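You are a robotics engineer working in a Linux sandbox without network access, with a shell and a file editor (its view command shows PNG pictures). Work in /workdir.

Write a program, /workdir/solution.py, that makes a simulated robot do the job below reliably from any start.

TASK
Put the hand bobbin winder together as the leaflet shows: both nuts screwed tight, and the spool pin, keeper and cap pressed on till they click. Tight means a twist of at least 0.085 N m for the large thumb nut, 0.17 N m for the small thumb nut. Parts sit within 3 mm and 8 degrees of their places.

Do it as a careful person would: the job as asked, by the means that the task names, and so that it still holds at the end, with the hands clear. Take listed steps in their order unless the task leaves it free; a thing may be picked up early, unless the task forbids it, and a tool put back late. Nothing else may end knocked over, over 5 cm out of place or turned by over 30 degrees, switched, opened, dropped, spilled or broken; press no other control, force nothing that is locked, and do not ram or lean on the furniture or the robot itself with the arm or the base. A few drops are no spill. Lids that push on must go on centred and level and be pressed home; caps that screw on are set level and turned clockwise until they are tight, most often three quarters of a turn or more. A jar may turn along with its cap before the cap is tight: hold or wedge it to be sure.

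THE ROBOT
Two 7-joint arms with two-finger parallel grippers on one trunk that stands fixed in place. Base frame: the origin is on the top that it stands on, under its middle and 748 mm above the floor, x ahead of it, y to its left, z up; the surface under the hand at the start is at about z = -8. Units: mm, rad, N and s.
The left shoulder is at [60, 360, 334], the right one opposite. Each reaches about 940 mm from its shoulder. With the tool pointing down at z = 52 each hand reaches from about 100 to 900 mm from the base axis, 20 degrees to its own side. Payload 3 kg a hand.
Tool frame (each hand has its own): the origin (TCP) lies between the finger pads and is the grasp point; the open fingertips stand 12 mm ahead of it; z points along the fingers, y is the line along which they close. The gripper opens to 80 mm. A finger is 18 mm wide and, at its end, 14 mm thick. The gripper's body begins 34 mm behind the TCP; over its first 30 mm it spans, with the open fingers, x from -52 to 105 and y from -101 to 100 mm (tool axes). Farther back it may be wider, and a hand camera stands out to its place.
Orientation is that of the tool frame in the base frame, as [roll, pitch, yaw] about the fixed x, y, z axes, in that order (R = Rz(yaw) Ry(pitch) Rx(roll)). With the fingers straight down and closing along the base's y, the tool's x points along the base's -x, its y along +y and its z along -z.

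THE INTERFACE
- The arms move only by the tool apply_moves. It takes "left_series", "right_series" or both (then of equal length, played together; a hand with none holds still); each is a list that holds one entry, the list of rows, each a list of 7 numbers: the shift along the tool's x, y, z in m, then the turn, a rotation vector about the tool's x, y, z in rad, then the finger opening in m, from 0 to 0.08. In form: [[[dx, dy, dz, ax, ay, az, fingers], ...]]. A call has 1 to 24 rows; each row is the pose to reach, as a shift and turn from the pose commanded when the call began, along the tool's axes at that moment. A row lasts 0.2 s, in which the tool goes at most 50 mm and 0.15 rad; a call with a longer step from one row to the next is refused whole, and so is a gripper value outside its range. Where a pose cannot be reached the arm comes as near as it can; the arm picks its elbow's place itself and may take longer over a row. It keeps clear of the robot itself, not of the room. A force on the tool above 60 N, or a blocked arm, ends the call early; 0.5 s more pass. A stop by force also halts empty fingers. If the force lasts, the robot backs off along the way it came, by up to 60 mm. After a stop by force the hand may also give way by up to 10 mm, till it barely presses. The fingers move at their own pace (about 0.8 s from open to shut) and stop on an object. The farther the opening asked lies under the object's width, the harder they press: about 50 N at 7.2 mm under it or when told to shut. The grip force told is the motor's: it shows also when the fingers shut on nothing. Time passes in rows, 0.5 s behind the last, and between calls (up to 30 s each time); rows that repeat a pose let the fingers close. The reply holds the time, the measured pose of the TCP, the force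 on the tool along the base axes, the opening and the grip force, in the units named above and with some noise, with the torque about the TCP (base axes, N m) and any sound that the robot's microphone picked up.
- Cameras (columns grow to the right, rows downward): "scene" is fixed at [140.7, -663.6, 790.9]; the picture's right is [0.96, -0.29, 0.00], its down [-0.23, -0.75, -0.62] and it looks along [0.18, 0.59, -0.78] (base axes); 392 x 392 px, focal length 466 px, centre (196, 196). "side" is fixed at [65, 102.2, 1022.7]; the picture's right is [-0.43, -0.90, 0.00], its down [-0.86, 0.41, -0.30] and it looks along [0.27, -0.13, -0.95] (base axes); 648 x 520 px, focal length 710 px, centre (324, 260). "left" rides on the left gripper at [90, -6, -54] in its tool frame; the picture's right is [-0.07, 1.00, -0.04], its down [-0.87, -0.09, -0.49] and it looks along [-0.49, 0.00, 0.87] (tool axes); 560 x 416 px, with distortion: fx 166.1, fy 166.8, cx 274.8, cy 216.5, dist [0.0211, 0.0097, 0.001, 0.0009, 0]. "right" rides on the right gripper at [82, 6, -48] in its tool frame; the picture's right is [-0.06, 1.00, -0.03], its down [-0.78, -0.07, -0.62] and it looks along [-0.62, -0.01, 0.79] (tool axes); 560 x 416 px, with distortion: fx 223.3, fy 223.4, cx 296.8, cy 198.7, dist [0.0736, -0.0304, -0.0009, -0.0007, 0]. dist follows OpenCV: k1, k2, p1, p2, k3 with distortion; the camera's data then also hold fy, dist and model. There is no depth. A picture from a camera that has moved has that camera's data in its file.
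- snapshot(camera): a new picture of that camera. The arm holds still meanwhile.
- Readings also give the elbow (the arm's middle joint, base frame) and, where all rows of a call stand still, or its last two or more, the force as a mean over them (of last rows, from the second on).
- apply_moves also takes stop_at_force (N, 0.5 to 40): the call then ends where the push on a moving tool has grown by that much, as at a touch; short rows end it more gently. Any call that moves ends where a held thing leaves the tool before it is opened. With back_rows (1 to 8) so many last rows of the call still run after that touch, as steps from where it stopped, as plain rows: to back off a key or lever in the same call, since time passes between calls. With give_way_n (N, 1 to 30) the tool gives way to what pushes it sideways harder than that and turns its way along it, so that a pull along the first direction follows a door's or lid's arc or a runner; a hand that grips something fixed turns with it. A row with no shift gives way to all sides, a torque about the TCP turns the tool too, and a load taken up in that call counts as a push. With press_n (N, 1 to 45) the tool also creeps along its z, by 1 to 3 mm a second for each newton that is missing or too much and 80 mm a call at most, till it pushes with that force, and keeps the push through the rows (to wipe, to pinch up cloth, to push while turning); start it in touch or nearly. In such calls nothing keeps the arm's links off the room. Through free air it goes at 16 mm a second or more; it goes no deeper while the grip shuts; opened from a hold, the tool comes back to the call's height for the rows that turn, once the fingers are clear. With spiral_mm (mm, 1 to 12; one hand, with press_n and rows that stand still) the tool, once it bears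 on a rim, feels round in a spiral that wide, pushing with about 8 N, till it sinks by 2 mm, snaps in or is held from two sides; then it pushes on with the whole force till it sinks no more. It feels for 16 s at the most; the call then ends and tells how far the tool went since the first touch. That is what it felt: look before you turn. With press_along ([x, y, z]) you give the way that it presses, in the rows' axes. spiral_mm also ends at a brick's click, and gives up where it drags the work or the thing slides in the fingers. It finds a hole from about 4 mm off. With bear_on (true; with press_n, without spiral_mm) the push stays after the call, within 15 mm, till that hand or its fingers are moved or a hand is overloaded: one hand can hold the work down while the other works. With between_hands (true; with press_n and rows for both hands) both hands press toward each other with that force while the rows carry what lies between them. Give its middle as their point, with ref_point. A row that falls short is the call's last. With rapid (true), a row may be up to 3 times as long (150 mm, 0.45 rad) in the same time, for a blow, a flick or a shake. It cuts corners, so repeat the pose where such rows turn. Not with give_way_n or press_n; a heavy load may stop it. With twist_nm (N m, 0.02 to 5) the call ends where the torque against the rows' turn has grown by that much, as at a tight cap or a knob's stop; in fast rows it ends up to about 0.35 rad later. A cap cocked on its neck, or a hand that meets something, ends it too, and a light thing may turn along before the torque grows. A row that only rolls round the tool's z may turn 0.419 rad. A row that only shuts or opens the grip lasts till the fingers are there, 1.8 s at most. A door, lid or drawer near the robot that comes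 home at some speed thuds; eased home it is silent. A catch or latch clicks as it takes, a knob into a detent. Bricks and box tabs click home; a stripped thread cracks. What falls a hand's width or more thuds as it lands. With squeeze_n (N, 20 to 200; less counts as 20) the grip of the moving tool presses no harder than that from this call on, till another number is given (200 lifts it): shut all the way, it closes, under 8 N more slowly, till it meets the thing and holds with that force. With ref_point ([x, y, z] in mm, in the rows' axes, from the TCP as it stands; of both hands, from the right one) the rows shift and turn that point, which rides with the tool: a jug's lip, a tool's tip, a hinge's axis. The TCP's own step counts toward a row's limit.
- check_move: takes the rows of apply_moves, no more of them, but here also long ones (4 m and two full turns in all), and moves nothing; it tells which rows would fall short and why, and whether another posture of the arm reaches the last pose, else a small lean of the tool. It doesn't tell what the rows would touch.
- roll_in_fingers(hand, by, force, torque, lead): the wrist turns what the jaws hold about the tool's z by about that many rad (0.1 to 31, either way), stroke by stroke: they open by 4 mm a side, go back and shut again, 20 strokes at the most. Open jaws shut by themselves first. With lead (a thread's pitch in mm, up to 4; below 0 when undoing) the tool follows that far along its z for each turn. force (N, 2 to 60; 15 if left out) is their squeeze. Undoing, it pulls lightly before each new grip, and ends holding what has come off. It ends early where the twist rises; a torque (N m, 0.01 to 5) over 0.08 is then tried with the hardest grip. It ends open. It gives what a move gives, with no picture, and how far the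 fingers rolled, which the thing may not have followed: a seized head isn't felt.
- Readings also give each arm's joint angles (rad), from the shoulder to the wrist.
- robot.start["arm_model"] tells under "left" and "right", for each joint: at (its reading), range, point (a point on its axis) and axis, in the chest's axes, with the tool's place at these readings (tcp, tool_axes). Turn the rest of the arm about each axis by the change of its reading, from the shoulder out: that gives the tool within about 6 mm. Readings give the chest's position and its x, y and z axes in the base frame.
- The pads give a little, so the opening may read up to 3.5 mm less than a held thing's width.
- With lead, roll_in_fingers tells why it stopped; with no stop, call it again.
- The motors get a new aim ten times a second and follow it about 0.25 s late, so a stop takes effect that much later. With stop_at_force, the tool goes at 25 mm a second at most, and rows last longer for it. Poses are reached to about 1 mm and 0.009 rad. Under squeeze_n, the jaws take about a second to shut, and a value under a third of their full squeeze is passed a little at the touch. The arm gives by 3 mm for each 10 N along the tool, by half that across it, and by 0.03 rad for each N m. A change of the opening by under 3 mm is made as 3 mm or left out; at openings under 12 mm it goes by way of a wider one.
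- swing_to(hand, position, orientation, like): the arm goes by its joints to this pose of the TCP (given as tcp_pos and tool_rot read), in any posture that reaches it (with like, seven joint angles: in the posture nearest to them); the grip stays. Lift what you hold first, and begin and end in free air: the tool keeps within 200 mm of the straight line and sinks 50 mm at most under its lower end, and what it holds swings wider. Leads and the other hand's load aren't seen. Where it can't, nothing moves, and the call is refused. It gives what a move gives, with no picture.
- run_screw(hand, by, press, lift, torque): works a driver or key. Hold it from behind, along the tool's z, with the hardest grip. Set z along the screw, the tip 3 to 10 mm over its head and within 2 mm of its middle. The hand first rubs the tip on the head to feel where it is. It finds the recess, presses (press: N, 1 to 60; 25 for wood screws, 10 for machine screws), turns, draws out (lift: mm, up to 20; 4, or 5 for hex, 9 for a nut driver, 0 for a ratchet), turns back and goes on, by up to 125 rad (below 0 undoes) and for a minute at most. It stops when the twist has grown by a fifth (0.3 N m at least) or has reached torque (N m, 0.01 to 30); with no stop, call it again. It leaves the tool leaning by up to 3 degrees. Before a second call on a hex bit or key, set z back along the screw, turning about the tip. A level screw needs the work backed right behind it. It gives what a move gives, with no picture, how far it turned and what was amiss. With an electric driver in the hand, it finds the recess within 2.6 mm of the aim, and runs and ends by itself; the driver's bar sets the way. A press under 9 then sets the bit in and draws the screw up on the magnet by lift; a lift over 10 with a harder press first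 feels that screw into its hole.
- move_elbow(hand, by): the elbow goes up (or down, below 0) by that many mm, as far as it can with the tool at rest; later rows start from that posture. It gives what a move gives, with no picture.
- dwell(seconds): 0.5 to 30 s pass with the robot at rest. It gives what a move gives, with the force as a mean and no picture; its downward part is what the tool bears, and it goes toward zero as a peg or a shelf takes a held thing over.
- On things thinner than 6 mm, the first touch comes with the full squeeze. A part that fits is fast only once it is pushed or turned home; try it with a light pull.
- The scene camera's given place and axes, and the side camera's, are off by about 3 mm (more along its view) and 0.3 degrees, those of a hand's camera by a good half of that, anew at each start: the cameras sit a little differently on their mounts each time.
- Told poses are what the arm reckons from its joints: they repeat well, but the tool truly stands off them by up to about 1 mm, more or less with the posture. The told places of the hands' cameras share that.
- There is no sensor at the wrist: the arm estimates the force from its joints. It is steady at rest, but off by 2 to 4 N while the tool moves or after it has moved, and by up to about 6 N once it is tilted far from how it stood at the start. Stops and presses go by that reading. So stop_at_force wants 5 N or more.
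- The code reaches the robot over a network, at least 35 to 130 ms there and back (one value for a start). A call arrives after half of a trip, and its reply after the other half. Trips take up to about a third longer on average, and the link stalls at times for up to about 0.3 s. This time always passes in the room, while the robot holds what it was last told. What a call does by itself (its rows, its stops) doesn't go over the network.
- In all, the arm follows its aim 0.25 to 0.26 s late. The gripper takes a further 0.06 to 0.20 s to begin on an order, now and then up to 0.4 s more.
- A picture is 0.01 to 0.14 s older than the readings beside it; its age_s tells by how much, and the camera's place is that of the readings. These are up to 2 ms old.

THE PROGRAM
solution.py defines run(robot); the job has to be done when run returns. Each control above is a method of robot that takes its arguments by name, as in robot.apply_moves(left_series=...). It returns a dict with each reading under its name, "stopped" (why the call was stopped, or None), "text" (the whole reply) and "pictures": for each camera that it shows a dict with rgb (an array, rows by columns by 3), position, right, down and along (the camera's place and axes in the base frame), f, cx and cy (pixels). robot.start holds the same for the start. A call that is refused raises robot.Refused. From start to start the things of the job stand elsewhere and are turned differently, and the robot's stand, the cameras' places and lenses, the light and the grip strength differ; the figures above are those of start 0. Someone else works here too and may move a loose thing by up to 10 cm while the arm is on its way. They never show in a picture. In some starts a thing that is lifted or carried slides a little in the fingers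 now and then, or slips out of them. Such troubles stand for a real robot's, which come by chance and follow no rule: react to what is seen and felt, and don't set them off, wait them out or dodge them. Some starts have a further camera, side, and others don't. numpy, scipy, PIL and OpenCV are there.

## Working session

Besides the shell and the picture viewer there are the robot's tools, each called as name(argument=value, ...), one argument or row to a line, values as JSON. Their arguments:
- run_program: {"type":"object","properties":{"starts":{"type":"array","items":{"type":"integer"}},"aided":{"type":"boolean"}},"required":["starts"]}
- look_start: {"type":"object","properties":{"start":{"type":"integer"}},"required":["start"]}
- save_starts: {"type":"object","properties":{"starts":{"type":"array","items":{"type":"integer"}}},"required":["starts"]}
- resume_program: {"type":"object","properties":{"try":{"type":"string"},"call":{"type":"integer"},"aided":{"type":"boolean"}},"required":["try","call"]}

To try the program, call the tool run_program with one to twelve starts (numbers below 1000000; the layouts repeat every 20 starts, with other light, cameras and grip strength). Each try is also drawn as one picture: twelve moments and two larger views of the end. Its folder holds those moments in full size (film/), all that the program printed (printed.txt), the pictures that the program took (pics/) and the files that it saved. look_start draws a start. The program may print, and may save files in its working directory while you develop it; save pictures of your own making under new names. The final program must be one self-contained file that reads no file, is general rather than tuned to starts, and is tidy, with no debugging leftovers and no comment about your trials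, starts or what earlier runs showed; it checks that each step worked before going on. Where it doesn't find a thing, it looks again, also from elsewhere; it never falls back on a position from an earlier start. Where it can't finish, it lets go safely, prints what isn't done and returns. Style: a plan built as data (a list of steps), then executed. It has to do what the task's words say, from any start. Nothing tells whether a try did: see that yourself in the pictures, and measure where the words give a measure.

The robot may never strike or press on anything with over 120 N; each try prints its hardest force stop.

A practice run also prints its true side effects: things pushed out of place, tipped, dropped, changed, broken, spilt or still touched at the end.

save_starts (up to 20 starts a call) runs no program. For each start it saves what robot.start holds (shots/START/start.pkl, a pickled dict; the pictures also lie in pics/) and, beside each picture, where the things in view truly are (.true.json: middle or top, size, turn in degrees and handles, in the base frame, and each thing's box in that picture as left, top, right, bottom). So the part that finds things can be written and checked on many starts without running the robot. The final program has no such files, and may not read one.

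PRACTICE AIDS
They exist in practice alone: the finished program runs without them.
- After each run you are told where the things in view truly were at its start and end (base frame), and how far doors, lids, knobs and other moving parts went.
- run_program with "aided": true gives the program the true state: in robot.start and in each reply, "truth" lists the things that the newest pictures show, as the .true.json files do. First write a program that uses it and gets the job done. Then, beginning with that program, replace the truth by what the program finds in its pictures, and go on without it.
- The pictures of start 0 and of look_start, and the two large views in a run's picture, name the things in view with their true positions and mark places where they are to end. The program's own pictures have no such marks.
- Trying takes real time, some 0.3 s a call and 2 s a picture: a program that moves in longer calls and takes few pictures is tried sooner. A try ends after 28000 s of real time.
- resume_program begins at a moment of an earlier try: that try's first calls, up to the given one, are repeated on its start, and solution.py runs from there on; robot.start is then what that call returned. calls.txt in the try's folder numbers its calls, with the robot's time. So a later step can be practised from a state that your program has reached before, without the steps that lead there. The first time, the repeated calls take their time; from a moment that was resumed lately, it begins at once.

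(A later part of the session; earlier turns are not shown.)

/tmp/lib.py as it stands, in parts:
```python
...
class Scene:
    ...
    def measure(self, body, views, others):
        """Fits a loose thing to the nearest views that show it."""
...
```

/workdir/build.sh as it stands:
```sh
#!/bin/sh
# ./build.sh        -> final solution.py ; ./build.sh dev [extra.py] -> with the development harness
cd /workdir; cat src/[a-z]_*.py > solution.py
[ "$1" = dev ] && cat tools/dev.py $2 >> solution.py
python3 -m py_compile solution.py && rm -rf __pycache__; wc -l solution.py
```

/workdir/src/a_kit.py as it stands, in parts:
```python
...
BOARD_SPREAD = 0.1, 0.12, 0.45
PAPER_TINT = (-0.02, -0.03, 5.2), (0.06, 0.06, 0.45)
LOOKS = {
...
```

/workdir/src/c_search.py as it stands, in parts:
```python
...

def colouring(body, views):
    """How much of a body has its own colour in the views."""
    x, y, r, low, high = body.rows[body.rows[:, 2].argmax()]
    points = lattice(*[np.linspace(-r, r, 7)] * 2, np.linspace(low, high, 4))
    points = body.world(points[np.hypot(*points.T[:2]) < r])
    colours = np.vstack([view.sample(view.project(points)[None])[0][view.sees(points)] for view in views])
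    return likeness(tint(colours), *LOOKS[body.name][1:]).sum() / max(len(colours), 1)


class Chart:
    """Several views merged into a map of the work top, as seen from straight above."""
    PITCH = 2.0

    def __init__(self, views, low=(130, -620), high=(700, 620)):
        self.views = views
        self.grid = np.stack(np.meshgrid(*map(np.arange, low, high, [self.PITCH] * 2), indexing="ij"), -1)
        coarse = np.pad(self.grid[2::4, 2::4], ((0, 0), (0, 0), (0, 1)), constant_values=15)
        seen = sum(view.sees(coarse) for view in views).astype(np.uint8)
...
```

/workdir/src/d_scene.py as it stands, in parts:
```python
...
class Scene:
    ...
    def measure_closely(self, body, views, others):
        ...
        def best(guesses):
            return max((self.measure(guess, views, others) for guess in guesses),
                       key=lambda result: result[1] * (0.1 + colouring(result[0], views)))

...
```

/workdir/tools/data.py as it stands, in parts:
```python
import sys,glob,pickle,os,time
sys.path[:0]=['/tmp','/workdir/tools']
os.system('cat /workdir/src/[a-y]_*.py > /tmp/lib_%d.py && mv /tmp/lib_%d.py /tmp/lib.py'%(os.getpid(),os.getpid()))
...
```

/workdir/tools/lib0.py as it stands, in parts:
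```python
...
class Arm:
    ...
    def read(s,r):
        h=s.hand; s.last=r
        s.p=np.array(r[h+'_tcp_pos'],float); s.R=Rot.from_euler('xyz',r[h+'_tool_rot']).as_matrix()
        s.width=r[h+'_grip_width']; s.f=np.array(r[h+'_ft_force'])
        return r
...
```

```bash
cd /workdir && cat src/g_job.py
```

```text
# --------------------------------------------------------------------------- doing the job

class Job:
    TIME_LIMIT = 3000.0
    PRESSES = (10, 14, 18, 22, 26, 30, 34, 38, 42, 45, 45, 48, 51)
    ELBOW_BACK = np.array([0.55, -0.95, -1.1, 2.55, -0.85, 1.3, 0.25])  # leaves the other arm the most room

    def __init__(self, robot, plan):
        self.hands = [Hand(robot, "left"), Hand(robot, "right")]
        self.plan, self.done = plan, []
        self.scene, self.sweeps = None, []

    def other(self, hand):
        return self.hands[hand is self.hands[0]]

    # ---- getting about

    def straighten_elbow(self, hand, obstacles):
        """Puts a wandered elbow back up, where the hand has room to stray meanwhile."""
        like = hand.arm.posture(hand.aim, hand.attitude)
        if like is not None:
            way = [hand.arm.forward(joints)[:2] for joints in np.linspace(hand.joints, like, 7)]
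            if all(pos[2] > self.scene.level + 90 and clearance(obstacles, pos, rot, hand.boxes()) > 30
                   for pos, rot in way):
                hand.swing(like)

    def travel(self, hand, pos, attitude):
        """Goes to a pose by the lowest way that is clear."""
        if np.linalg.norm(hand.aim - hand.pos) > 2:
            hand.resync()
        obstacles, boxes = self.scene.obstacles(), hand.boxes()
        start, goal = (hand.aim, hand.attitude), (np.array(pos, float), np.array(attitude, float))

        def gap(poses):
            return min(clearance(obstacles, p, tool_axes(turned), boxes) for p, turned in poses)

        way = [start, goal]
        if np.linalg.norm((goal[0] - start[0])[:2]) > 90 or gap(hand.line(*way, 10)) < np.clip(gap(way) - 1, 4, 14):
            ways = [[(np.array([*p[:2], max(p[2], self.scene.level + HOVER + extra)]), turned) for p, turned in way]
                    for extra in (0, 30, 60, 100, 140, 190)]
            way = max(ways, key=lambda ends: min(gap(hand.line(*ends, 10)), 28 if hand.held else 14))
        self.straighten_elbow(hand, obstacles)
        for p, turned in (*way, goal):
            if np.linalg.norm(p - hand.aim) + 100 * np.linalg.norm(turned - hand.attitude) > 0.5:
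                if hand.move(p, turned, rest=1)["stopped"]:
                    raise Trouble(f"the {hand.side} arm was stopped on its way")
                self.straighten_elbow(hand, obstacles)
        if np.linalg.norm(hand.pos - goal[0]) > 10:
            raise Trouble(f"the {hand.side} arm fell short of its goal")

    @staticmethod
    def rest_pose(hand):
        return np.array([360.0, hand.arm.sign * 620, 290]), np.array([hand.arm.sign * 0.3, 0, 0])

    def park(self, hand):
        pos, attitude = self.rest_pose(hand)
        if np.linalg.norm(hand.pos - pos) > 30:
            self.travel(hand, pos, attitude)
        hand.swing(self.ELBOW_BACK)

    def inspect(self, hand, pos, attitude, aside=True):
        """Views of what lies under a pose, from beside it and from there; from higher up if need be."""
        obstacles, boxes, rot = self.scene.obstacles(), hand.boxes(), tool_axes(attitude)
        views, margin = [], 20 if hand.held else 9
        for offsets in [[(60, 0), (35, 45), (35, -45), (0, 50), (0, -50), (-40, 0)]] * aside + [[(0, 0)]]:
            places = (pos + turn([0, 0, attitude[0]]) @ (*offset, rise)
                      for rise in range(0, 200, 15) for offset in offsets)
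            place = next((p for p in places
                          if clearance(obstacles, p, rot, boxes) > margin and hand.arm.reaches(p, attitude)), None)
            if place is None:
                raise Trouble("there is no room to look from")
            self.travel(hand, place, attitude)
            views.append(hand.look())
        return views

    # ---- finding things

    def overlook(self, hand, x, y):
        """A view straight down, from a height that is clear of everything on the board."""
        pos, attitude = (x, hand.arm.sign * y, 195), (0, -0.45, 0)
        if self.scene:
            self.travel(hand, pos, attitude)
        else:
            hand.move(pos, attitude, rest=1)
        return hand.look()

    def sweep(self, hand, shift=0.0):
        views = [self.overlook(hand, x, y + shift)
                 for x, y in ((470, 80), (340, 80), (340, 260), (470, 260), (470, 440), (340, 440))]
        hand.move(*self.rest_pose(hand))
        return views

    def search_base(self, hand):
        for x, y in ((390, 0), (450, 80), (340, -80)):
            base = find_base([self.overlook(hand, x, y + aside) for aside in (70, -50)])
            if base:
                return base
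        raise Trouble("the winder's base was not found")

    def calibrate(self, hand, base):
        """Learns how the hand's camera sits and how it sees colour, from views all round the base."""
        views = []
        for twist, height, tilt in ((1.1, 115, 0), (-0.1, 170, 0), (-1.2, 115, 0), (-2.3, 130, 0),
                                    (-0.6, 135, 0.4), (-0.6, 135, -0.45)):
            yaw = hand.arm.bearing(base.pos) + hand.arm.sign * twist
            hand.move(base.pos + turn([0, 0, yaw]) @ (30 * (tilt >= 0), 0, height), (yaw, tilt, 0), rest=2)
            views.append(hand.look())
        base, share = fit(base, views, (5, 5, 5), (0, 0, 0.05), 2, (8, 5, 3, 2, 1.5), mount=hand.mount_error)
        if share < 0.55:
            hand.mount_error[:] = 0
            return None
        plate = base.world(lattice(np.arange(-100, 101, 20), (-55, -10, 15, 55), [PLATE_TOP]))
        colours = [view.sample(view.project(plate)[None])[0][view.sees(plate)] for view in views]
        hand.gain *= PLATE_COLOUR / np.median(np.vstack(colours), 0)
        return base

    def look_around(self):
        for hand in self.hands:
            hand.move([min(hand.aim[0], 450), hand.aim[1], max(hand.aim[2], 310)])
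            hand.move(*self.rest_pose(hand))
            hand.swing(hand.arm.posture(hand.aim, hand.attitude))
        bases, views = [], []
        for hand in self.hands:
            base = self.calibrate(hand, self.search_base(hand)) or self.calibrate(hand, self.search_base(hand))
            if base is None:
                raise Trouble("the winder's base could not be measured")
            bases.append(base)
            views += self.sweep(hand)
        self.scene = Scene(replace(base, pos=np.mean([b.pos for b in bases], 0),
                                   scale=np.mean([b.scale for b in bases])), views)
        self.scene.take_stock(views, self.wanted() + ["holder"] * 2)
        self.scene.note_fixtures()

    def wanted(self):
        return [step.part for step in self.plan if step not in self.scene.mounted]

    def look_around_again(self, shift):
        views = []
        for hand in self.hands:
            self.park(self.other(hand))
            hand.grip(WIDE_OPEN)
            views += self.sweep(hand, shift)
        self.scene.take_stock(views, self.wanted())

    def approach(self, step):
        """Brings a hand over the step's part and measures it from there. Returns it and the grip."""
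        scene, hands = self.scene, self.hands
        part = None
        for _ in range(8):
            part = part or next((body for body in scene.loose if body.name == step.part), None)
            stance = part and pick_stance(scene, hands, part, step)
            if not stance:
                if not self.sweeps:
                    break
                scene.loose, part = [body for body in scene.loose if body is not part], None
                self.look_around_again(self.sweeps.pop(0))
                continue
            hand, expected = stance.hand, part
            self.park(self.other(hand))
            hand.opening = WIDE_OPEN
            low = np.array([*stance.pos[:2], max(part.top[2] + 28, scene.level + 60)])
            for _ in range(2):
                views = self.inspect(hand, np.array([*low[:2], scene.level + HOVER]), stance.attitude, aside=False)
                views += self.inspect(hand, low, stance.attitude)
                part = scene.follow(expected, views, 120)
                if part:
                    break
            if part and np.linalg.norm(part.middle - expected.middle) < 15:
                scene.follow_neighbours(part, views)
                stance = pick_stance(scene, hands, part, step, only=hand)
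                if stance:
                    return part, stance
        raise Trouble("no hand can get at it" if part else "it was not found")

    # ---- taking a part

    def sight_load(self, hand, view):
        """Looks how far the upright part has slid down in the fingers."""
        load = hand.held.moved(view.tcp, view.tool)
        fits = [fit(replace(load, pos=load.pos - slide * UP), [view], (0.3, 0.3, 1.5), reaches=(3, 2, 1.5))
                for slide in np.arange(0, min(HEIGHT[load.name], 28), 2.0)]
        body, share = max(fits, key=lambda result: result[1])
        if share < fits[0][1] + 0.12:
            body, share = fits[0]
        if share > 0.4 and abs(body.pos[2] - load.pos[2]) > 1.5:
            hand.held = replace(hand.held, pos=hand.held.pos + (body.pos[2] - load.pos[2]) * view.tool[2])

    def close_on(self, hand, part, step, width):
        """Shuts the fingers on a part, which they centre, and notes how it sits in them."""
        hand.grip(0, squeeze_n=step.squeeze)
        if not max(width - 5.5, 1.5) < hand.width < width + 2.5:
            hand.grip(width + PLAY)
            hand.move(hand.aim - 40 * hand.rot[:, 2], step=10)
            raise Trouble("the fingers did not close on it")
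        held, hand.held_width = part.seen_from(hand.pos, hand.rot), hand.width
        hand.held = replace(held, pos=held.pos * (1, 0, 1), rot=turn([0, np.pi + upright_tilt(held), 0]),
                            rows=stack(PROFILES[part.name]))

    def fetch(self, step):
        """Takes the step's part so that it can be held upright. Returns the hand that has it."""
        part, stance = self.approach(step)
        hand = stance.hand
        hand.grip(stance.opening)
        self.travel(hand, [*stance.pos[:2], hand.aim[2]], stance.attitude)
        hand.descend(stance.pos)
        self.close_on(hand, part, step, stance.opening - PLAY)
        self.scene.loose.remove(part)
        hand.move(hand.aim + 25 * UP, step=6)
        return self.hand_over(hand, step) if part.lying else hand

    def hand_over(self, giver, step):
        """Passes a part that is held from the side to the other hand, which takes it by its top."""
        taker = self.other(giver)
        pair = handover_stances(self.scene, giver, taker, giver.held, giver.width + PLAY, step)
        if pair is None:
            raise Trouble("it can't be passed from hand to hand")
        give, take = pair
        rot = tool_axes(take.attitude)
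        self.travel(giver, give.pos, give.attitude)
        taker.opening = WIDE_OPEN
        self.travel(taker, take.pos + rot @ (0, 0, -90), take.attitude)
        views = []
        for offset in ((0, 40, -55), (0, -40, -55), (0, 0, -40)):
            taker.move(take.pos + rot @ offset, rest=2)
            views.append(taker.look())
        part, share = fit(giver.load, views, (4, 4, 4), (0.1, 0.1, 0.1), reaches=(12, 8, 5, 3, 2, 1.5))
        if share < 0.4:
            raise Trouble("it could not be made out in the other hand")
        taker.grip(take.opening)
        pos = part.at(step.grip) + 9 * part.axis - rot @ PAD
        taker.move(pos - 6 * rot[:, 2], step=6)
        taker.settle(pos, tolerance=0.45)
        self.close_on(taker, part, step, grip_width(step, self.scene.scale))
        giver.let_go(giver.width + 20)
        giver.move(giver.aim - 90 * giver.rot[:, 2], step=20)
        self.park(giver)
        return taker

    def set_down(self, hand):
        """Puts the held part on the nearest free spot of the board."""
        scene, held = self.scene, hand.held
        obstacles, boxes = scene.obstacles(), hand.boxes()
        tilt = upright_tilt(held) if abs(upright_tilt(held)) < 0.8 else 0.0
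        spots = scene.board.world(lattice(*[np.arange(50 - half, half - 50, 20) for half in scene.board_half], [0]))
        rated = []
        for spot in spots:
            attitude = (hand.arm.easy_yaw(spot), tilt, 0.0)
            rot = tool_axes(attitude)
            pos = spot - rot @ held.middle * (1, 1, 0) - UP * (corners(boxes) @ rot.T)[:, 2].min()
            rated.append((np.linalg.norm(pos - hand.pos) / 30 - clearance(obstacles, pos, rot, boxes), pos, attitude))
        _, pos, attitude = next(option for option in sorted(rated, key=lambda option: option[0])
                                if hand.arm.reaches(*option[1:]))
        self.travel(hand, pos + 25 * UP, attitude)
        hand.move(pos - 12 * UP, step=2, stop_at_force=8)
        scene.loose.append(hand.load)
        hand.let_go(hand.width + PLAY + 3)

    # ---- putting it on

    def locate_base(self, hand, views):
        """Measures the base anew. Tells whether it stood about where it was expected."""
        scene, before = self.scene, self.scene.base
        for shift, swivel, reaches in ((2, 0.02, (4, 2.5, 1.5)), (8, 0.1, (24, 16, 9, 5, 2.5, 1.5))):
            base, share = fit(before, views, (shift, shift, 1), (0, 0, swivel), 0.2, reaches, scene.assembly())
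            if share > 0.6:
                break
        else:
            base = self.search_base(hand)
        scene.base = base
        return share > 0.6 and np.linalg.norm(base.pos - before.pos) < 8

    def aim_at_post(self, hand, step):
        """Carries the part over its post and measures where the post is. Returns its foot."""
        scene = self.scene
        for _ in range(3):
            stance = seat_stance(scene, hand, step, upright_tilt(hand.held))
            if stance is None:
                raise Trouble("there is no room for the hand at its seat")
            over = scene.base.world([*POSTS[step.post][0], step.entry + 26])
            views = self.inspect(hand, over - tool_axes(stance.attitude) @ hand.held.pos, stance.attitude)
            if self.locate_base(hand, views):
                break
        else:
            raise Trouble("the winder's base could not be measured")
        self.sight_load(hand, views[-1])
        foot = scene.base.world([*POSTS[step.post][0], 0])
        shaft = next((s for s in scene.mounted if s.post == step.post and s.part in SHAFTS), None)
        if shaft:
            body, share = fit(scene.seat(shaft), views, (1, 1, 1), (0.03, 0.03, 0), reaches=(7, 4, 2.5, 1.5),
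                              others=scene.assembly(shaft))
            if share > 0.4:
                foot[:2] = body.top[:2]
        return foot

    def lower(self, hand, step):
        """Lets the part down on its post as far as it goes with a light push."""
        def height():
            return (hand.load.pos[2] - foot[2]) / self.scene.scale

        for _ in range(3):
            foot = self.aim_at_post(hand, step)
            hand.settle(foot + UP * (step.entry * self.scene.scale + 3), hand.held.pos)
            over = hand.aim + 15 * UP
            hand.move(hand.aim - UP * (height() - step.rest + 5), step=1.5, stop_at_force=8)
            if height() > step.rest + 2.5:
                self.sight_load(hand, hand.look())
            if height() > max(step.rest + 2.5, step.entry - 2.5):
                hand.feel_for_hole()
            elif height() > step.rest + 2.5:
                hand.press([12, 12])
            if height() < step.rest + 3 or step.clicks and height() < step.entry - 3:
                return
            hand.move([*hand.aim[:2], over[2]], step=5)
        raise Trouble("it does not go down on its post")

    def press_home(self, hand, step):
        """Presses harder and harder till it clicks: through the grip, and else on its top.

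        A short part is pushed only lightly through the grip, since sliding fingers would strike what is under it.
        """
        hand.clicked |= self.other(hand).clicked
        if hand.held and not hand.clicked:
            room = hand.load.pos[2] - self.scene.seat(step).pos[2]
            hand.press(self.PRESSES if step.part in SHAFTS else self.PRESSES[:2], depth=room + 3)
        for _ in range(2):
            if not hand.clicked:
                self.withdraw(hand, step)
                top = self.sight_seated(hand, step, step.entry - step.seat).top
                hand.grip(0, squeeze_n=200)
                self.travel(hand, top + 25 * UP, (hand.attitude[0], 0, 0))
                hand.settle(top + 16 * UP)
                hand.move(top, step=1.5, stop_at_force=8)
                hand.press(self.PRESSES, depth=step.entry - step.seat)
        if not hand.clicked:
            raise Trouble("it did not click")

    def screw_tight(self, hand, step):
        """Runs the nut down its thread, two turns at a time, till it bears well over its twist; then firms it up."""
        def straddle(above):
            pos = scene.seat(step).pos + UP * (above + step.grip + 12)
            hand.move([*pos[:2], max(pos[2] + 6, hand.aim[2])], (hand.arm.easy_yaw(pos), 0, 0))
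            hand.descend(pos)
            return pos

        scene, rises = self.scene, 0
        opening = grip_width(step, scene.scale) + PLAY
        hand.let_go(opening)
        for call, squeeze in enumerate((15, 15, 15, 15, 24, 24, 40, 40, 40)):
            pos = straddle(max((step.rest - step.seat) * scene.scale - 2 * call * step.lead, step.lead))
            rose = hand.roll(4 * np.pi, squeeze, 1.35 * step.twist, step.lead)
            scene.base = replace(scene.base, pos=scene.base.pos + (hand.pos - pos) * (1, 1, 0))
            rises += rose
            if rose and (call >= 2 or rises >= 2):
                for _ in range(2):
                    straddle(0)
                    hand.twist(1.8 * step.twist, 1.3 * step.twist + 0.18, opening)
                return
        raise Trouble("it did not get tight")

    def withdraw(self, hand, step):
        if hand.held:
            hand.let_go(grip_width(step, self.scene.scale) + PLAY)
        top = max(step.entry, step.seat + HEIGHT[step.part]) * self.scene.scale
        hand.move([*hand.aim[:2], max(self.scene.level + top + 30, hand.aim[2])], step=10)

    def sight_seated(self, hand, step, tolerance=3.0):
        """The part as it is seen on its post, at most so far over its seat."""
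        scene = self.scene
        hand.grip(WIDE_OPEN)
        pos = np.array([*scene.seat(step).pos[:2], max(hand.aim[2], scene.level + 120)])
        for _ in range(2):
            views = self.inspect(hand, pos, hand.attitude)
            if self.locate_base(hand, views):
                break
        seat = scene.seat(step)
        body, share = max((fit(replace(seat, pos=seat.pos + rise * UP), views, (0.7, 0.7, 2), reaches=(5, 3, 1.5),
                               others=scene.assembly(step)) for rise in np.arange(0, tolerance, 3)),
                          key=lambda result: result[1])
        x, y, z = body.pos - seat.pos
        if share < 0.4 or np.hypot(x, y) > max(tolerance, 4) or not -3 < z < tolerance:
            raise Trouble("it is not seen at its place")
        return body

    # ---- the whole step

    def free_hands(self):
        """Sets down what the hands hold and lifts them clear."""
        for hand in self.hands:
            with suppress(Trouble):
                hand.move([*hand.aim[:2], max(hand.aim[2] + 60 * bool(hand.held), self.scene.level + HOVER)], step=10)
        for hand in sorted(self.hands, key=lambda hand: bool(hand.held)):
            with suppress(Trouble):
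                if hand.held:
                    self.set_down(hand)
                self.park(hand)

    def bring(self, step):
        """Gets the part on its post. Returns the hand that did it."""
        hand = self.fetch(step)
        for either in self.hands:
            either.clicked = False
        self.lower(hand, step)
        self.scene.mounted.append(step)
        return hand

    def find_on_post(self, step):
        """After a mishap, looks whether the part is on its post. If so, returns the hand that is over it."""
        scene = self.scene
        scene.mounted = list(self.done)
        if self.wanted().count(step.part) > sum(body.name == step.part for body in scene.loose):
            options = filter(None, (seat_stance(scene, hand, step, 0.0) for hand in self.hands))
            for stance in sorted(options, key=lambda stance: stance.cost):
                self.park(self.other(stance.hand))
                self.travel(stance.hand, [*stance.pos[:2], scene.level + HOVER + 20], stance.attitude)
                with suppress(Trouble):
                    self.sight_seated(stance.hand, step, (step.entry if step.clicks else step.rest) + 3 - step.seat)
                    scene.mounted.append(step)
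                    return stance.hand
        return None

    def carry_out(self, step):
        """Does one step of the plan, in several tries if need be."""
        self.scene.shunned, self.sweeps = [], [0, 50, -60, 25, -30]
        for attempt in range(7):
            if max(hand.time for hand in self.hands) > self.TIME_LIMIT:
                break
            try:
                hand = attempt and self.find_on_post(step) or self.bring(step)
                if step.clicks:
                    self.press_home(hand, step)
                if step.twist:
                    self.screw_tight(hand, step)
                self.withdraw(hand, step)
                self.sight_seated(hand, step)
                self.done.append(step)
                return
            except Trouble as trouble:
                print(f"{step.part}: {trouble}")
                self.scene.shunned += [Stance(2.0, hand, hand.pos, hand.attitude, 0) for hand in self.hands]
                self.free_hands()
        raise Trouble(f"the {step.part} could not be put on")
```

```bash
cd /workdir && cat src/h_run.py tools/dev.py dv tools/ed.py
```

```text
# --------------------------------------------------------------------------- the plan

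@dataclass(eq=False)
class Step:
    """One part to put on. Heights are nominal; those of its foot are over the board."""
    part: str
    post: str
    entry: float             # its foot's height when it meets the post
    rest: float              # ... when a light push has brought it down
    seat: float              # ... when it is home
    grip: float              # the fingertips' height over its foot
    side_grips: tuple = ()   # where along it to take it when it lies on its side
    squeeze: float = 200.0
    twist: float = 0.0       # N m at which a nut counts as tight
    lead: float = 0.0        # the pitch of a nut's thread
    clicks: bool = False


PLAN = [
    Step("crank wheel", "axle", 77, 34.6, 34.6, grip=16),
    Step("large thumb nut", "axle", 77, 73, 65.5, grip=3, twist=0.085, lead=1.25),
    Step("drive spindle", "bush", 35.6, 21.8, 21.8, grip=31, side_grips=(20, 37)),
    Step("long-arm bobbin", "bush", 87.5, 68.5, 68, grip=1.5),
    Step("bobbin keeper", "bush", 87.5, 80, 78.4, grip=3, clicks=True),
    Step("tension disc", "stud", 72.7, 34.8, 34.8, grip=-1.5),
    Step("tension disc", "stud", 72.7, 40.2, 39.7, grip=-1),
    Step("tension spring", "stud", 72.7, 44.6, 44.6, grip=3, squeeze=20),
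    Step("small thumb nut", "stud", 72.7, 67, 60.8, grip=4, twist=0.17, lead=1.0),
    Step("spool pin", "socket", 34.8, 27.5, 22.2, grip=76, side_grips=(42, 18, 56), clicks=True),
    Step("large spool", "socket", 120.3, 45.7, 45.2, grip=35, side_grips=(14,)),
    Step("spool cap", "socket", 120.3, 109.5, 107, grip=4.5, clicks=True),
]


def run(robot):
    job = Job(robot, PLAN)
    try:
        job.look_around()
        for step in PLAN:
            job.carry_out(step)
        print("The winder is put together.")
    except (Trouble, robot.Refused) as trouble:
        print(f"Stopped: {trouble}. Not done:", ", ".join(step.part for step in PLAN if step not in job.done))
    if job.scene:
        job.free_hands()


# ======================= development harness =======================
import pickle, time as _t, traceback
np.set_printoptions(precision=2, suppress=True, linewidth=200)
LOG=[]; _F=open('dev.txt','w'); _S=dict(t=0,n=0,truth=[])
def dl(*a):
    print('%4.0f #%d'%(_S['t'],_S['n']),*a,file=_F,flush=True)
def _extra(r):
    return ' | '.join(re.sub(r' in row.*force on the tool changed.*',' by force',l)[:230] for l in r['text'].split('\n') if not re.match(r'(left_|right_|chest|time|stops so far|head pan|left joints|right joints)',l))
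class Spy:
    def __init__(s,robot): s._r=robot; s.start=robot.start; s.Refused=robot.Refused
    def __getattr__(s,name):
        f=getattr(s._r,name)
        def g(**k):
            r=f(**k); _S['n']+=1; _S['t']=r.get('time',_S['t'])
            if r.get('truth'): _S['truth']=r['truth']
            if name!='snapshot':
                side=k.get('hand') or ('left' if 'left_series' in k else 'right'); e=_extra(r)
                o={a:b for a,b in k.items() if a in('press_n','spiral_mm','squeeze_n','twist_nm')}
                if e or o or name!='apply_moves': dl('   ',name,side,o or '',r[side+'_tcp_pos'],'F',r[side+'_ft_force'],'M',r[side+'_moment'][2],'w',r[side+'_grip_width'],e)
            return r
        return g
def wrapm(cls,name,after=None,before=None):
    f=getattr(cls,name)
    def g(*a,**k):
        if before: before(*a,**k)
        r=f(*a,**k)
        if after: after(r,*a,**k)
        return r
    setattr(cls,name,g)
def _tr(name,p):
    T=[t for t in _S['truth'] if t['name']==name]
    if not T: return ''
    t=min(T,key=lambda t:np.linalg.norm(t['centre']-p)); return 'TRUE-est %s tilt %s'%((t['centre']-p).round(1),t['tilt'])
_fit=fit
def fit(body,views,*a,**k):
    import sys
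    r=_fit(body,views,*a,**k); who=sys._getframe(1).f_code.co_name
    if who not in('measure','<listcomp>','find_base','sight_load'):
        LOG.append((who+' '+body.name,r[0],views))
        d=r[0].pos-body.pos; w=Rotation.from_matrix(r[0].rot@body.rot.T).as_rotvec()*100
        if body.name!='base': d=r[0].middle-body.middle
        if who=='sight_load': d=d@views[0].tool; w=w@views[0].tool
        dl('  fit',len(LOG)-1,who,body.name,'d',d,'w',w,'q %.2f'%r[1],'s %.4f'%r[0].scale if body.name=='base' else _tr(body.name,r[0].middle))
    return r
def _follow(r,sc,body,views,*a,**k):
    LOG.append(('follow '+body.name,r or body,views)); dl('  follow',len(LOG)-1,body.name,body.middle,'GONE' if r is None else '%s ax %s q %.2f %s'%(r.middle-body.middle,r.axis,sc.measure(r,views,[])[1],_tr(body.name,r.middle)))
wrapm(Scene,'follow',_follow)
wrapm(Scene,'take_stock',lambda r,sc,views,names:(LOG.append(('stock',sc.base,views)),dl('stock',len(LOG)-1,len(sc.loose),'of',len(names),[(b.name[-8:],*b.middle.round().astype(int).tolist(),*'L'*bool(b.lying)) for b in sc.loose])))
wrapm(Job,'carry_out',before=lambda j,st:dl('STEP',st.part))
wrapm(Job,'approach',lambda r,*a:dl('  stance',r[1].hand.side,r[1].pos,r[1].attitude,'cost %.1f'%r[1].cost))
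wrapm(Job,'close_on',lambda r,j,h,*a:dl('  held',h.held.pos,'tilt %.3f'%upright_tilt(h.held)))
wrapm(Job,'lower',lambda r,j,h,st:dl('  lowered',j.scene.base.local(h.load.pos),'rest',st.rest,h.attitude))
wrapm(Job,'press_home',lambda r,j,h,st,*a:h.held and dl('  pressed',j.scene.base.local(h.load.pos),'seat',st.seat))
def _inhand(r,h):
    T=[t for t in _S['truth'] if h.held is not None and t['name']==h.held.name]
    if T:
        t=min(T,key=lambda t:np.linalg.norm(t['centre']-h.load.middle)); d=(t['centre']-h.load.middle-3.7*UP*(t['name']=='crank wheel'))@h.rot
        if np.linalg.norm(d)>1.8 or abs(t['tilt']-np.degrees(np.arccos(h.load.axis[2])))>2.5: dl('  INHAND true-kin (tool)',d.round(1),'tilt',t['tilt'],'kin %.0f'%np.degrees(np.arccos(h.load.axis[2])))
wrapm(Hand,'look',_inhand)
def _sl(j,h,v): _S['hp']=h.held.pos.copy(); LOG.append(('load '+h.held.name,h.load,[v]))
wrapm(Job,'sight_load',lambda r,j,h,v:dl('  sight_load',len(LOG)-1,h.held.pos-_S['hp']),_sl)
_print=print
def print(*a,**k):
    _print(*a,**k)
    if not k: dl('PRINT',*a)
wrapm(Hand,'play',lambda r,h,*a,**k: np.linalg.norm(h.aim-h.pos)>5 and dl('    off aim',h.side,h.pos-h.aim,h.pos,h.attitude,h.joints))
wrapm(Job,'carry_out',lambda r,j,st:_S.setdefault('ok',[]).append(st.part))
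_run=run
def run(robot):
    t0=_t.time()
    try: _run(Spy(robot))
    except Exception as e:
        dl(traceback.format_exc()); print('EXC',repr(e)[:200])
    finally:
        print('confirmed',len(_S.get('ok',[])),'real %.0f cpu %.0f'%(_t.time()-t0,_t.process_time()))
        pickle.dump([(n,b.__dict__,[{**v.__dict__,'image':None,'load':v.load and v.load.__dict__,'gain':v.image.mean((0,1))/np.maximum(v.rgb.mean((0,1)),1e-6)} for v in V]) for n,b,V in LOG],open('log.pkl','wb'))
#!/bin/sh
# dv RUN [from-pattern]: compact dev log
sed -n "/${2:-STEP}/,\$p" /workdir/runs/$1/dev.txt | grep -v "^    \|^  File" | sed 's/apply_moves //; s/  */ /g; s/\[ /[/g; s/, /,/g; s/; the commanded pose is now the measured one//' | cut -c1-${W:-210}
import re
def sub(f,a,b,n=1):
    f=f if '/' in f else __import__('glob').glob('/workdir/src/%s_*.py'%f)[0]
    s=open(f).read(); assert s.count(a)>=1,(f,a); open(f,'w').write(s.replace(a,b,n))
def func(f,name,new):
    "replace a def (function or method) by new text"
    f=__import__('glob').glob('/workdir/src/%s_*.py'%f)[0]; s=open(f).read()
    m=re.search(r'^( *)def %s\(.*\n(?:(?:\1 +.*)?\n)*?(?=\n*(?:^ {0,%s}\S|\Z))'%(name,'4' if re.search(r'^    def %s\('%name,s,re.M) else '0'),s,re.M); assert m,name
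    open(f,'w').write(s[:m.start()]+new.lstrip('\n')+s[m.end():])
```

```bash
cd /workdir && python3 - <<'E'
import sys,re
sys.path.insert(0,'/workdir/tools'); from ed import *
s=open('src/c_search.py').read()
a=s.index('def colouring'); b=s.index('class Chart')
open('src/c_search.py','w').write(s[:a]+s[b:])
sub('d','''            return max((self.measure(guess, views, others) for guess in guesses),
                       key=lambda result: result[1] * (0.1 + colouring(result[0], views)))''','''            return max((self.measure(guess, views, others) for guess in guesses), key=lambda result: result[1])''')
sub('a','PAPER_TINT = (-0.02, -0.03, 5.2), (0.06, 0.06, 0.45)','PAPER_TINT = (0.0, -0.05, 5.15), (0.06, 0.06, 0.45)')
E
./build.sh dev
```

```text
1587 solution.py
```

run_program(
  starts=[52,53,54,55,56,57,58,59,68,69],
  aided=true,
)

```text
start 52: the simulator could not run this start; take another

start 53: the program ran to its end; ended at 2466 s after 1135 calls; force stops 0; side effects: none; picture: runs/024_start53/film.png
truly, at the start (base frame, mm): crank wheel middle [487.0, -124.0, 22.0], turned 0.0 degrees; drive spindle middle [443.0, 152.0, 36.0], turned -2.0 degrees; long-arm bobbin middle [480.0, 369.0, 10.0], turned -72.0 degrees; tension disc middle [380.0, 318.0, 19.0], turned -84.0 degrees; tension disc middle [377.0, 384.0, 19.0], turned -84.0 degrees; tension spring middle [456.0, 453.0, 12.0], turned 100.0 degrees; large spool middle [500.0, 184.0, 34.0], turned -43.0 degrees; large thumb nut middle [316.0, -298.0, 11.0], turned 24.0 degrees; bobbin keeper middle [414.0, -283.0, 12.0], turned -9.0 degrees; small thumb nut middle [493.0, -314.0, 11.0], turned 162.0 degrees; spool pin middle [425.0, 433.0, 17.0], turned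 -22.0 degrees; spool cap middle [500.0, -272.0, 13.0], turned -68.0 degrees; bobbin winder leaflet middle [666.0, 76.0, 128.0], turned -88.0 degrees; winder base middle [358.0, 68.0, 42.0], turned -87.0 degrees; project board middle [391.0, 69.0, 9.0], turned -87.0 degrees
truly, at the end (base frame, mm): crank wheel middle [362.0, 25.0, 56.0], turned 168.0 degrees; drive spindle middle [334.0, 83.0, 57.0], turned 84.0 degrees; long-arm bobbin middle [335.0, 83.0, 74.0], turned -62.0 degrees; tension disc middle [324.0, 148.0, 41.0], turned -47.0 degrees; tension disc middle [325.0, 148.0, 45.0], turned -94.0 degrees; tension spring middle [325.0, 149.0, 55.0], turned 138.0 degrees; large spool middle [390.0, 154.0, 77.0], turned -76.0 degrees; large thumb nut middle [363.0, 24.0, 74.0], turned -90.0 degrees; bobbin keeper middle [334.0, 83.0, 87.0], turned 36.0 degrees; small thumb nut middle [324.0, 148.0, 70.0], turned -120.0 degrees; spool pin middle [389.0, 154.0, 73.0], turned 118.0 degrees; spool cap middle [500.0, -272.0, 13.0], turned -68.0 degrees; laundry tub middle [631.0, -826.0, 28.0], turned -83.0 degrees
large thumb nut: the hand met something on its way down
large thumb nut: the hand met something on its way down
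large thumb nut: the hand met something on its way down
large thumb nut: the hand met something on its way down
spool cap: it was not found
spool cap: it was not found
spool cap: it was not found
spool cap: it was not found
spool cap: it was not found
spool cap: it was not found
spool cap: it was not found
Stopped: the spool cap could not be put on. Not done: spool cap
confirmed 11 real 4799 cpu 309

start 54: the simulator could not run this start; take another

start 55: the program ran to its end; ended at 1634 s after 694 calls; force stops 0; side effects: none; picture: runs/024_start55/film.png
truly, at the start (base frame, mm): crank wheel middle [392.0, -269.0, 19.0], turned -161.0 degrees; drive spindle middle [445.0, -103.0, 32.0], turned 2.0 degrees; long-arm bobbin middle [249.0, -319.0, 6.0], turned -135.0 degrees; tension disc middle [349.0, 196.0, 15.0], turned -105.0 degrees; tension disc middle [355.0, 262.0, 15.0], turned 94.0 degrees; tension spring middle [297.0, -388.0, 9.0], turned 91.0 degrees; large spool middle [458.0, 26.0, 30.0], turned 22.0 degrees; large thumb nut middle [236.0, -387.0, 8.0], turned -128.0 degrees; bobbin keeper middle [343.0, 308.0, 8.0], turned -173.0 degrees; small thumb nut middle [526.0, 177.0, -1.0], turned 175.0 degrees; spool pin middle [425.0, 241.0, 13.0], turned 34.0 degrees; spool cap middle [427.0, -409.0, 9.0], turned -16.0 degrees; bobbin winder leaflet middle [599.0, -73.0, 125.0], turned -95.0 degrees; project board middle [326.0, -47.0, 6.0], turned -95.0 degrees; winder base middle [293.0, -44.0, 38.0], turned -95.0 degrees
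truly, at the end (base frame, mm): crank wheel middle [291.0, -90.0, 52.0], turned -171.0 degrees; drive spindle middle [269.0, -30.0, 53.0], turned 84.0 degrees; long-arm bobbin middle [269.0, -30.0, 69.0], turned -64.0 degrees; tension disc middle [266.0, 34.0, 41.0], turned -99.0 degrees; tension disc middle [267.0, 35.0, 37.0], turned 146.0 degrees; tension spring middle [267.0, 35.0, 51.0], turned 106.0 degrees; large spool middle [331.0, 34.0, 73.0], turned -35.0 degrees; large thumb nut middle [291.0, -90.0, 70.0], turned -98.0 degrees; bobbin keeper middle [269.0, -30.0, 82.0], turned -171.0 degrees; small thumb nut middle [266.0, 34.0, 65.0], turned 48.0 degrees; spool pin middle [331.0, 34.0, 69.0], turned 100.0 degrees; spool cap middle [331.0, 34.0, 110.0], turned 46.0 degrees
spool pin: the left arm fell short of its goal
The winder is put together.
confirmed 12 real 4159 cpu 236

start 56: the program did not end by itself; ended at 1223 s after 510 calls; force stops 0; side effects: the hand isn't clear of handwinder tension nut; picture: runs/024_start56/film.png
truly, at the start (base frame, mm): crank wheel middle [452.0, -194.0, 19.0], turned -46.0 degrees; drive spindle middle [485.0, -44.0, 33.0], turned 142.0 degrees; long-arm bobbin middle [287.0, 272.0, 6.0], turned 84.0 degrees; tension disc middle [343.0, 274.0, 15.0], turned 100.0 degrees; tension disc middle [337.0, 342.0, 15.0], turned 85.0 degrees; tension spring middle [453.0, -348.0, 9.0], turned 101.0 degrees; large spool middle [456.0, 126.0, 31.0], turned -160.0 degrees; large thumb nut middle [309.0, -210.0, 8.0], turned -58.0 degrees; bobbin keeper middle [403.0, 426.0, 8.0], turned -62.0 degrees; small thumb nut middle [312.0, -336.0, 8.0], turned 79.0 degrees; spool pin middle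 [485.0, 361.0, 9.0], turned 71.0 degrees; spool cap middle [513.0, -312.0, 9.0], turned 129.0 degrees; bobbin winder leaflet middle [638.0, 45.0, 124.0], turned -85.0 degrees; project board middle [364.0, 22.0, 5.0], turned -85.0 degrees; winder base middle [330.0, 19.0, 39.0], turned -85.0 degrees
truly, at the end (base frame, mm): crank wheel middle [325.0, -8.0, 53.0], turned 35.0 degrees; drive spindle middle [296.0, 52.0, 54.0], turned -153.0 degrees; long-arm bobbin middle [296.0, 52.0, 71.0], turned 57.0 degrees; tension disc middle [286.0, 118.0, 37.0], turned 167.0 degrees; tension disc middle [286.0, 118.0, 42.0], turned 47.0 degrees; tension spring middle [286.0, 118.0, 52.0], turned 159.0 degrees; large spool middle [456.0, 126.0, 31.0], turned -160.0 degrees; large thumb nut middle [325.0, -8.0, 72.0], turned -46.0 degrees; bobbin keeper middle [296.0, 52.0, 84.0], turned -107.0 degrees; small thumb nut middle [286.0, 118.0, 67.0], turned -63.0 degrees; spool pin middle [485.0, 361.0, 9.0], turned 71.0 degrees; spool cap middle [514.0, -312.0, 9.0], turned 129.0 degrees; winder base middle [321.0, 41.0, 39.0], turned -89.0 degrees; project board middle [364.0, 22.0, 5.0], turned -85.0 degrees; bobbin winder leaflet middle [638.0, 45.0, 124.0], turned -85.0 degrees
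tension disc: the left arm fell short of its goal

start 57: the program ran to its end; ended at 1591 s after 671 calls; force stops 1, the hardest at 90 N; side effects: none; picture: runs/024_start57/film.png
truly, at the start (base frame, mm): crank wheel middle [391.0, -175.0, 18.0], turned 102.0 degrees; drive spindle middle [497.0, 75.0, 32.0], turned 160.0 degrees; long-arm bobbin middle [475.0, 340.0, 5.0], turned -87.0 degrees; tension disc middle [373.0, 293.0, 14.0], turned -80.0 degrees; tension disc middle [379.0, 360.0, 14.0], turned -84.0 degrees; tension spring middle [464.0, 437.0, 8.0], turned -65.0 degrees; large spool middle [452.0, 119.0, 30.0], turned -67.0 degrees; large thumb nut middle [400.0, -338.0, 7.0], turned 144.0 degrees; bobbin keeper middle [238.0, -236.0, 7.0], turned -75.0 degrees; small thumb nut middle [237.0, -293.0, 7.0], turned -49.0 degrees; spool pin middle [344.0, 448.0, 8.0], turned 127.0 degrees; spool cap middle [310.0, -205.0, 8.0], turned 91.0 degrees; bobbin winder leaflet middle [622.0, 3.0, 123.0], turned -95.0 degrees
truly, at the end (base frame, mm): crank wheel middle [296.0, 36.0, 51.0], turned 46.0 degrees; drive spindle middle [267.0, 95.0, 53.0], turned 113.0 degrees; long-arm bobbin middle [267.0, 95.0, 69.0], turned -106.0 degrees; tension disc middle [256.0, 159.0, 36.0], turned -95.0 degrees; tension disc middle [257.0, 160.0, 41.0], turned -121.0 degrees; tension spring middle [256.0, 161.0, 51.0], turned -115.0 degrees; large spool middle [322.0, 166.0, 73.0], turned -71.0 degrees; large thumb nut middle [296.0, 36.0, 70.0], turned 162.0 degrees; bobbin keeper middle [267.0, 95.0, 82.0], turned -36.0 degrees; small thumb nut middle [257.0, 160.0, 65.0], turned -32.0 degrees; spool pin middle [321.0, 166.0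, 68.0], turned 94.0 degrees; spool cap middle [321.0, 166.0, 111.0], turned 121.0 degrees; laundry tub middle [474.0, -873.0, 25.0], turned -91.0 degrees
small thumb nut: it did not get tight
The winder is put together.
confirmed 12 real 4216 cpu 256

start 58: the program ran to its end; ended at 1806 s after 805 calls; force stops 0; side effects: none; picture: runs/024_start58/film.png
truly, at the start (base frame, mm): crank wheel middle [437.0, -196.0, 24.0], turned -84.0 degrees; drive spindle middle [498.0, -18.0, 38.0], turned -97.0 degrees; long-arm bobbin middle [440.0, 280.0, 11.0], turned -16.0 degrees; tension disc middle [394.0, 281.0, 20.0], turned 105.0 degrees; tension disc middle [397.0, 350.0, 20.0], turned 98.0 degrees; tension spring middle [418.0, 382.0, 14.0], turned -127.0 degrees; large spool middle [505.0, 153.0, 36.0], turned 69.0 degrees; large thumb nut middle [341.0, -367.0, 13.0], turned 92.0 degrees; bobbin keeper middle [542.0, -259.0, 3.0], turned 53.0 degrees; small thumb nut middle [458.0, -316.0, 13.0], turned -90.0 degrees; spool pin middle [480.0, 426.0, 12.0], turned -75.0 degrees; spool cap middle [311.0, -290.0, 14.0], turned 134.0 degrees; bobbin winder leaflet middle [657.0, 10.0, 128.0], turned -93.0 degrees; winder base middle [347.0, 24.0, 44.0], turned -93.0 degrees; project board middle [382.0, 22.0, 10.0], turned -93.0 degrees
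truly, at the end (base frame, mm): crank wheel middle [348.0, -26.0, 59.0], turned -162.0 degrees; drive spindle middle [323.0, 38.0, 60.0], turned -129.0 degrees; long-arm bobbin middle [323.0, 38.0, 78.0], turned -63.0 degrees; tension disc middle [317.0, 105.0, 48.0], turned 79.0 degrees; tension disc middle [317.0, 105.0, 43.0], turned 89.0 degrees; tension spring middle [317.0, 105.0, 58.0], turned -118.0 degrees; large spool middle [385.0, 107.0, 81.0], turned 33.0 degrees; large thumb nut middle [348.0, -26.0, 78.0], turned -157.0 degrees; bobbin keeper middle [323.0, 38.0, 91.0], turned -28.0 degrees; small thumb nut middle [317.0, 105.0, 73.0], turned -19.0 degrees; spool pin middle [385.0, 107.0, 77.0], turned -171.0 degrees; spool cap middle [385.0, 107.0, 121.0], turned 165.0 degrees; laundry tub middle [540.0, -891.0, 32.0], turned -89.0 degrees
large thumb nut: the hand met something on its way down
spool pin: it slipped out of the fingers
The winder is put together.
confirmed 12 real 4354 cpu 278

start 59: the program ran to its end; ended at 1486 s after 609 calls; force stops 0; side effects: none; picture: runs/024_start59/film.png
truly, at the start (base frame, mm): crank wheel middle [403.0, -312.0, 22.0], turned 127.0 degrees; drive spindle middle [480.0, -101.0, 35.0], turned 70.0 degrees; long-arm bobbin middle [333.0, 262.0, 10.0], turned 48.0 degrees; tension disc middle [365.0, 163.0, 18.0], turned -89.0 degrees; tension disc middle [369.0, 228.0, 18.0], turned -112.0 degrees; tension spring middle [434.0, -395.0, 12.0], turned 83.0 degrees; large spool middle [477.0, 12.0, 33.0], turned -32.0 degrees; large thumb nut middle [437.0, -454.0, 11.0], turned 51.0 degrees; bobbin keeper middle [400.0, 260.0, 12.0], turned 83.0 degrees; small thumb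 nut middle [306.0, -296.0, 11.0], turned 27.0 degrees; spool pin middle [486.0, 168.0, 17.0], turned 33.0 degrees; spool cap middle [317.0, -458.0, 12.0], turned 71.0 degrees; bobbin winder leaflet middle [618.0, -109.0, 128.0], turned -92.0 degrees
truly, at the end (base frame, mm): crank wheel middle [313.0, -111.0, 54.0], turned 56.0 degrees; drive spindle middle [292.0, -51.0, 56.0], turned -157.0 degrees; long-arm bobbin middle [292.0, -50.0, 72.0], turned 44.0 degrees; tension disc middle [291.0, 13.0, 39.0], turned -91.0 degrees; tension disc middle [290.0, 13.0, 44.0], turned -149.0 degrees; tension spring middle [291.0, 13.0, 54.0], turned 177.0 degrees; large spool middle [354.0, 10.0, 75.0], turned 43.0 degrees; large thumb nut middle [313.0, -111.0, 72.0], turned -64.0 degrees; bobbin keeper middle [292.0, -51.0, 84.0], turned 107.0 degrees; small thumb nut middle [291.0, 13.0, 68.0], turned 146.0 degrees; spool pin middle [354.0, 11.0, 71.0], turned 119.0 degrees; spool cap middle [354.0, 11.0, 112.0], turned 143.0 degrees
The winder is put together.
confirmed 12 real 4186 cpu 212

start 68: the simulator could not run this start; take another

start 69: the simulator could not run this start; take another
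```

```bash
cd /workdir && ls runs | tail -12 && nproc && free -g && uptime && cat runs/024_start56/printed.txt | tail; tail -5 runs/024_start56/dev.txt | cut -c1-250; tail -3 runs/024_start56/calls.txt | cut -c1-200
```

```text
022_start44
023_start51
024_start52
024_start53
024_start54
024_start55
024_start56
024_start57
024_start58
024_start59
024_start68
024_start69
2
               total        used        free      shared  buff/cache   available
Mem:               3           0           3           0           0           3
Swap:              0           0           0
 02:51:49 up  8:38,  0 users,  load average: 0.05, 0.03, 0.90
tension disc: the left arm fell short of its goal
1092 #495     roll_in_fingers left  [289.9, 93.7, 79.2] F [-0.4, 0.3, 1.3] M 0.03 w 37.6 fingers rolled: 12.566 | strokes: 6
1138 #499     roll_in_fingers left  [291.4, 101.5, 79.8] F [-1.5, 1.0, -0.3] M 0.01 w 37.6 fingers rolled: 12.566 | strokes: 5
1167 #504     roll_in_fingers left  [284.9, 115.1, 76.5] F [-0.6, 0.1, 2.4] M -0.03 w 37.6 fingers rolled: 2.827 | strokes: 3 | stopped: the twist at the wrist rose to the torque asked for
1206 #508     apply_moves left {'squeeze_n': 200} [284.5, 116.2, 74.2] F [-2.4, 2.0, -0.3] M -0.21 w 23.8 
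1215 #509     apply_moves left {'twist_nm': 0.401} [284.9, 115.7, 74.2] F [-2.9, 1.2, 0.4] M -0.11 w 23.8 stopped in row 17 (left hand): the torque grew by the amount asked; the commanded pose is now the measured one
508 1206.3 s apply_moves
509 1215.1 s apply_moves
510 1223.2 s apply_moves
```

```bash
cd /workdir && for s in 52 54 68 69; do echo == $s; ls runs/024_start$s; tail -2 runs/024_start$s/dev.txt | cut -c1-200; done; dmesg 2>/dev/null | tail -5; cat /sys/fs/cgroup/memory.max /sys/fs/cgroup/memory.events 2>/dev/null; df -h /workdir | tail -1; du -sh runs
```

```text
== 52
dev.txt
pics
printed.txt
solution.py
1484 #662     swing_to right  [360.1, -620.1, 290.3] F [0.5, 0.7, -0.5] M 0.01 w 80.1 
1491 #665     swing_to right  [318.4, -153.2, 142.0] F [0.8, -0.2, -1.3] M -0.07 w 80.1 
== 54
dev.txt
pics
printed.txt
solution.py
1195 #539   fit 65 <genexpr> tension spring d [0.24 0.59 0.74] w [0. 0. 0.] q 0.72 TRUE-est [-0.3 -0.5 -0.3] tilt 0
1195 #539 STEP small thumb nut
== 68
dev.txt
pics
printed.txt
solution.py
1452 #614     swing_to left  [444.7, 200.7, 136.4] F [0.6, 0.7, 0.2] M 0.07 w 79.8 
1454 #616     swing_to left  [444.7, 200.8, 136.5] F [0.5, 0.7, 0.2] M 0.07 w 79.8 
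== 69
dev.txt
pics
printed.txt
solution.py
1379 #588     swing_to left  [360.0, 620.1, 289.5] F [-0.3, -1.2, 1.5] M 0.11 w 79.4 
1382 #589     swing_to right  [359.5, -620.4, 290.6] F [0.4, 0.9, -0.3] M 0.09 w 55.0 
/dev/vda        252G  5.0G   77G   7% /
3.5G	runs
```

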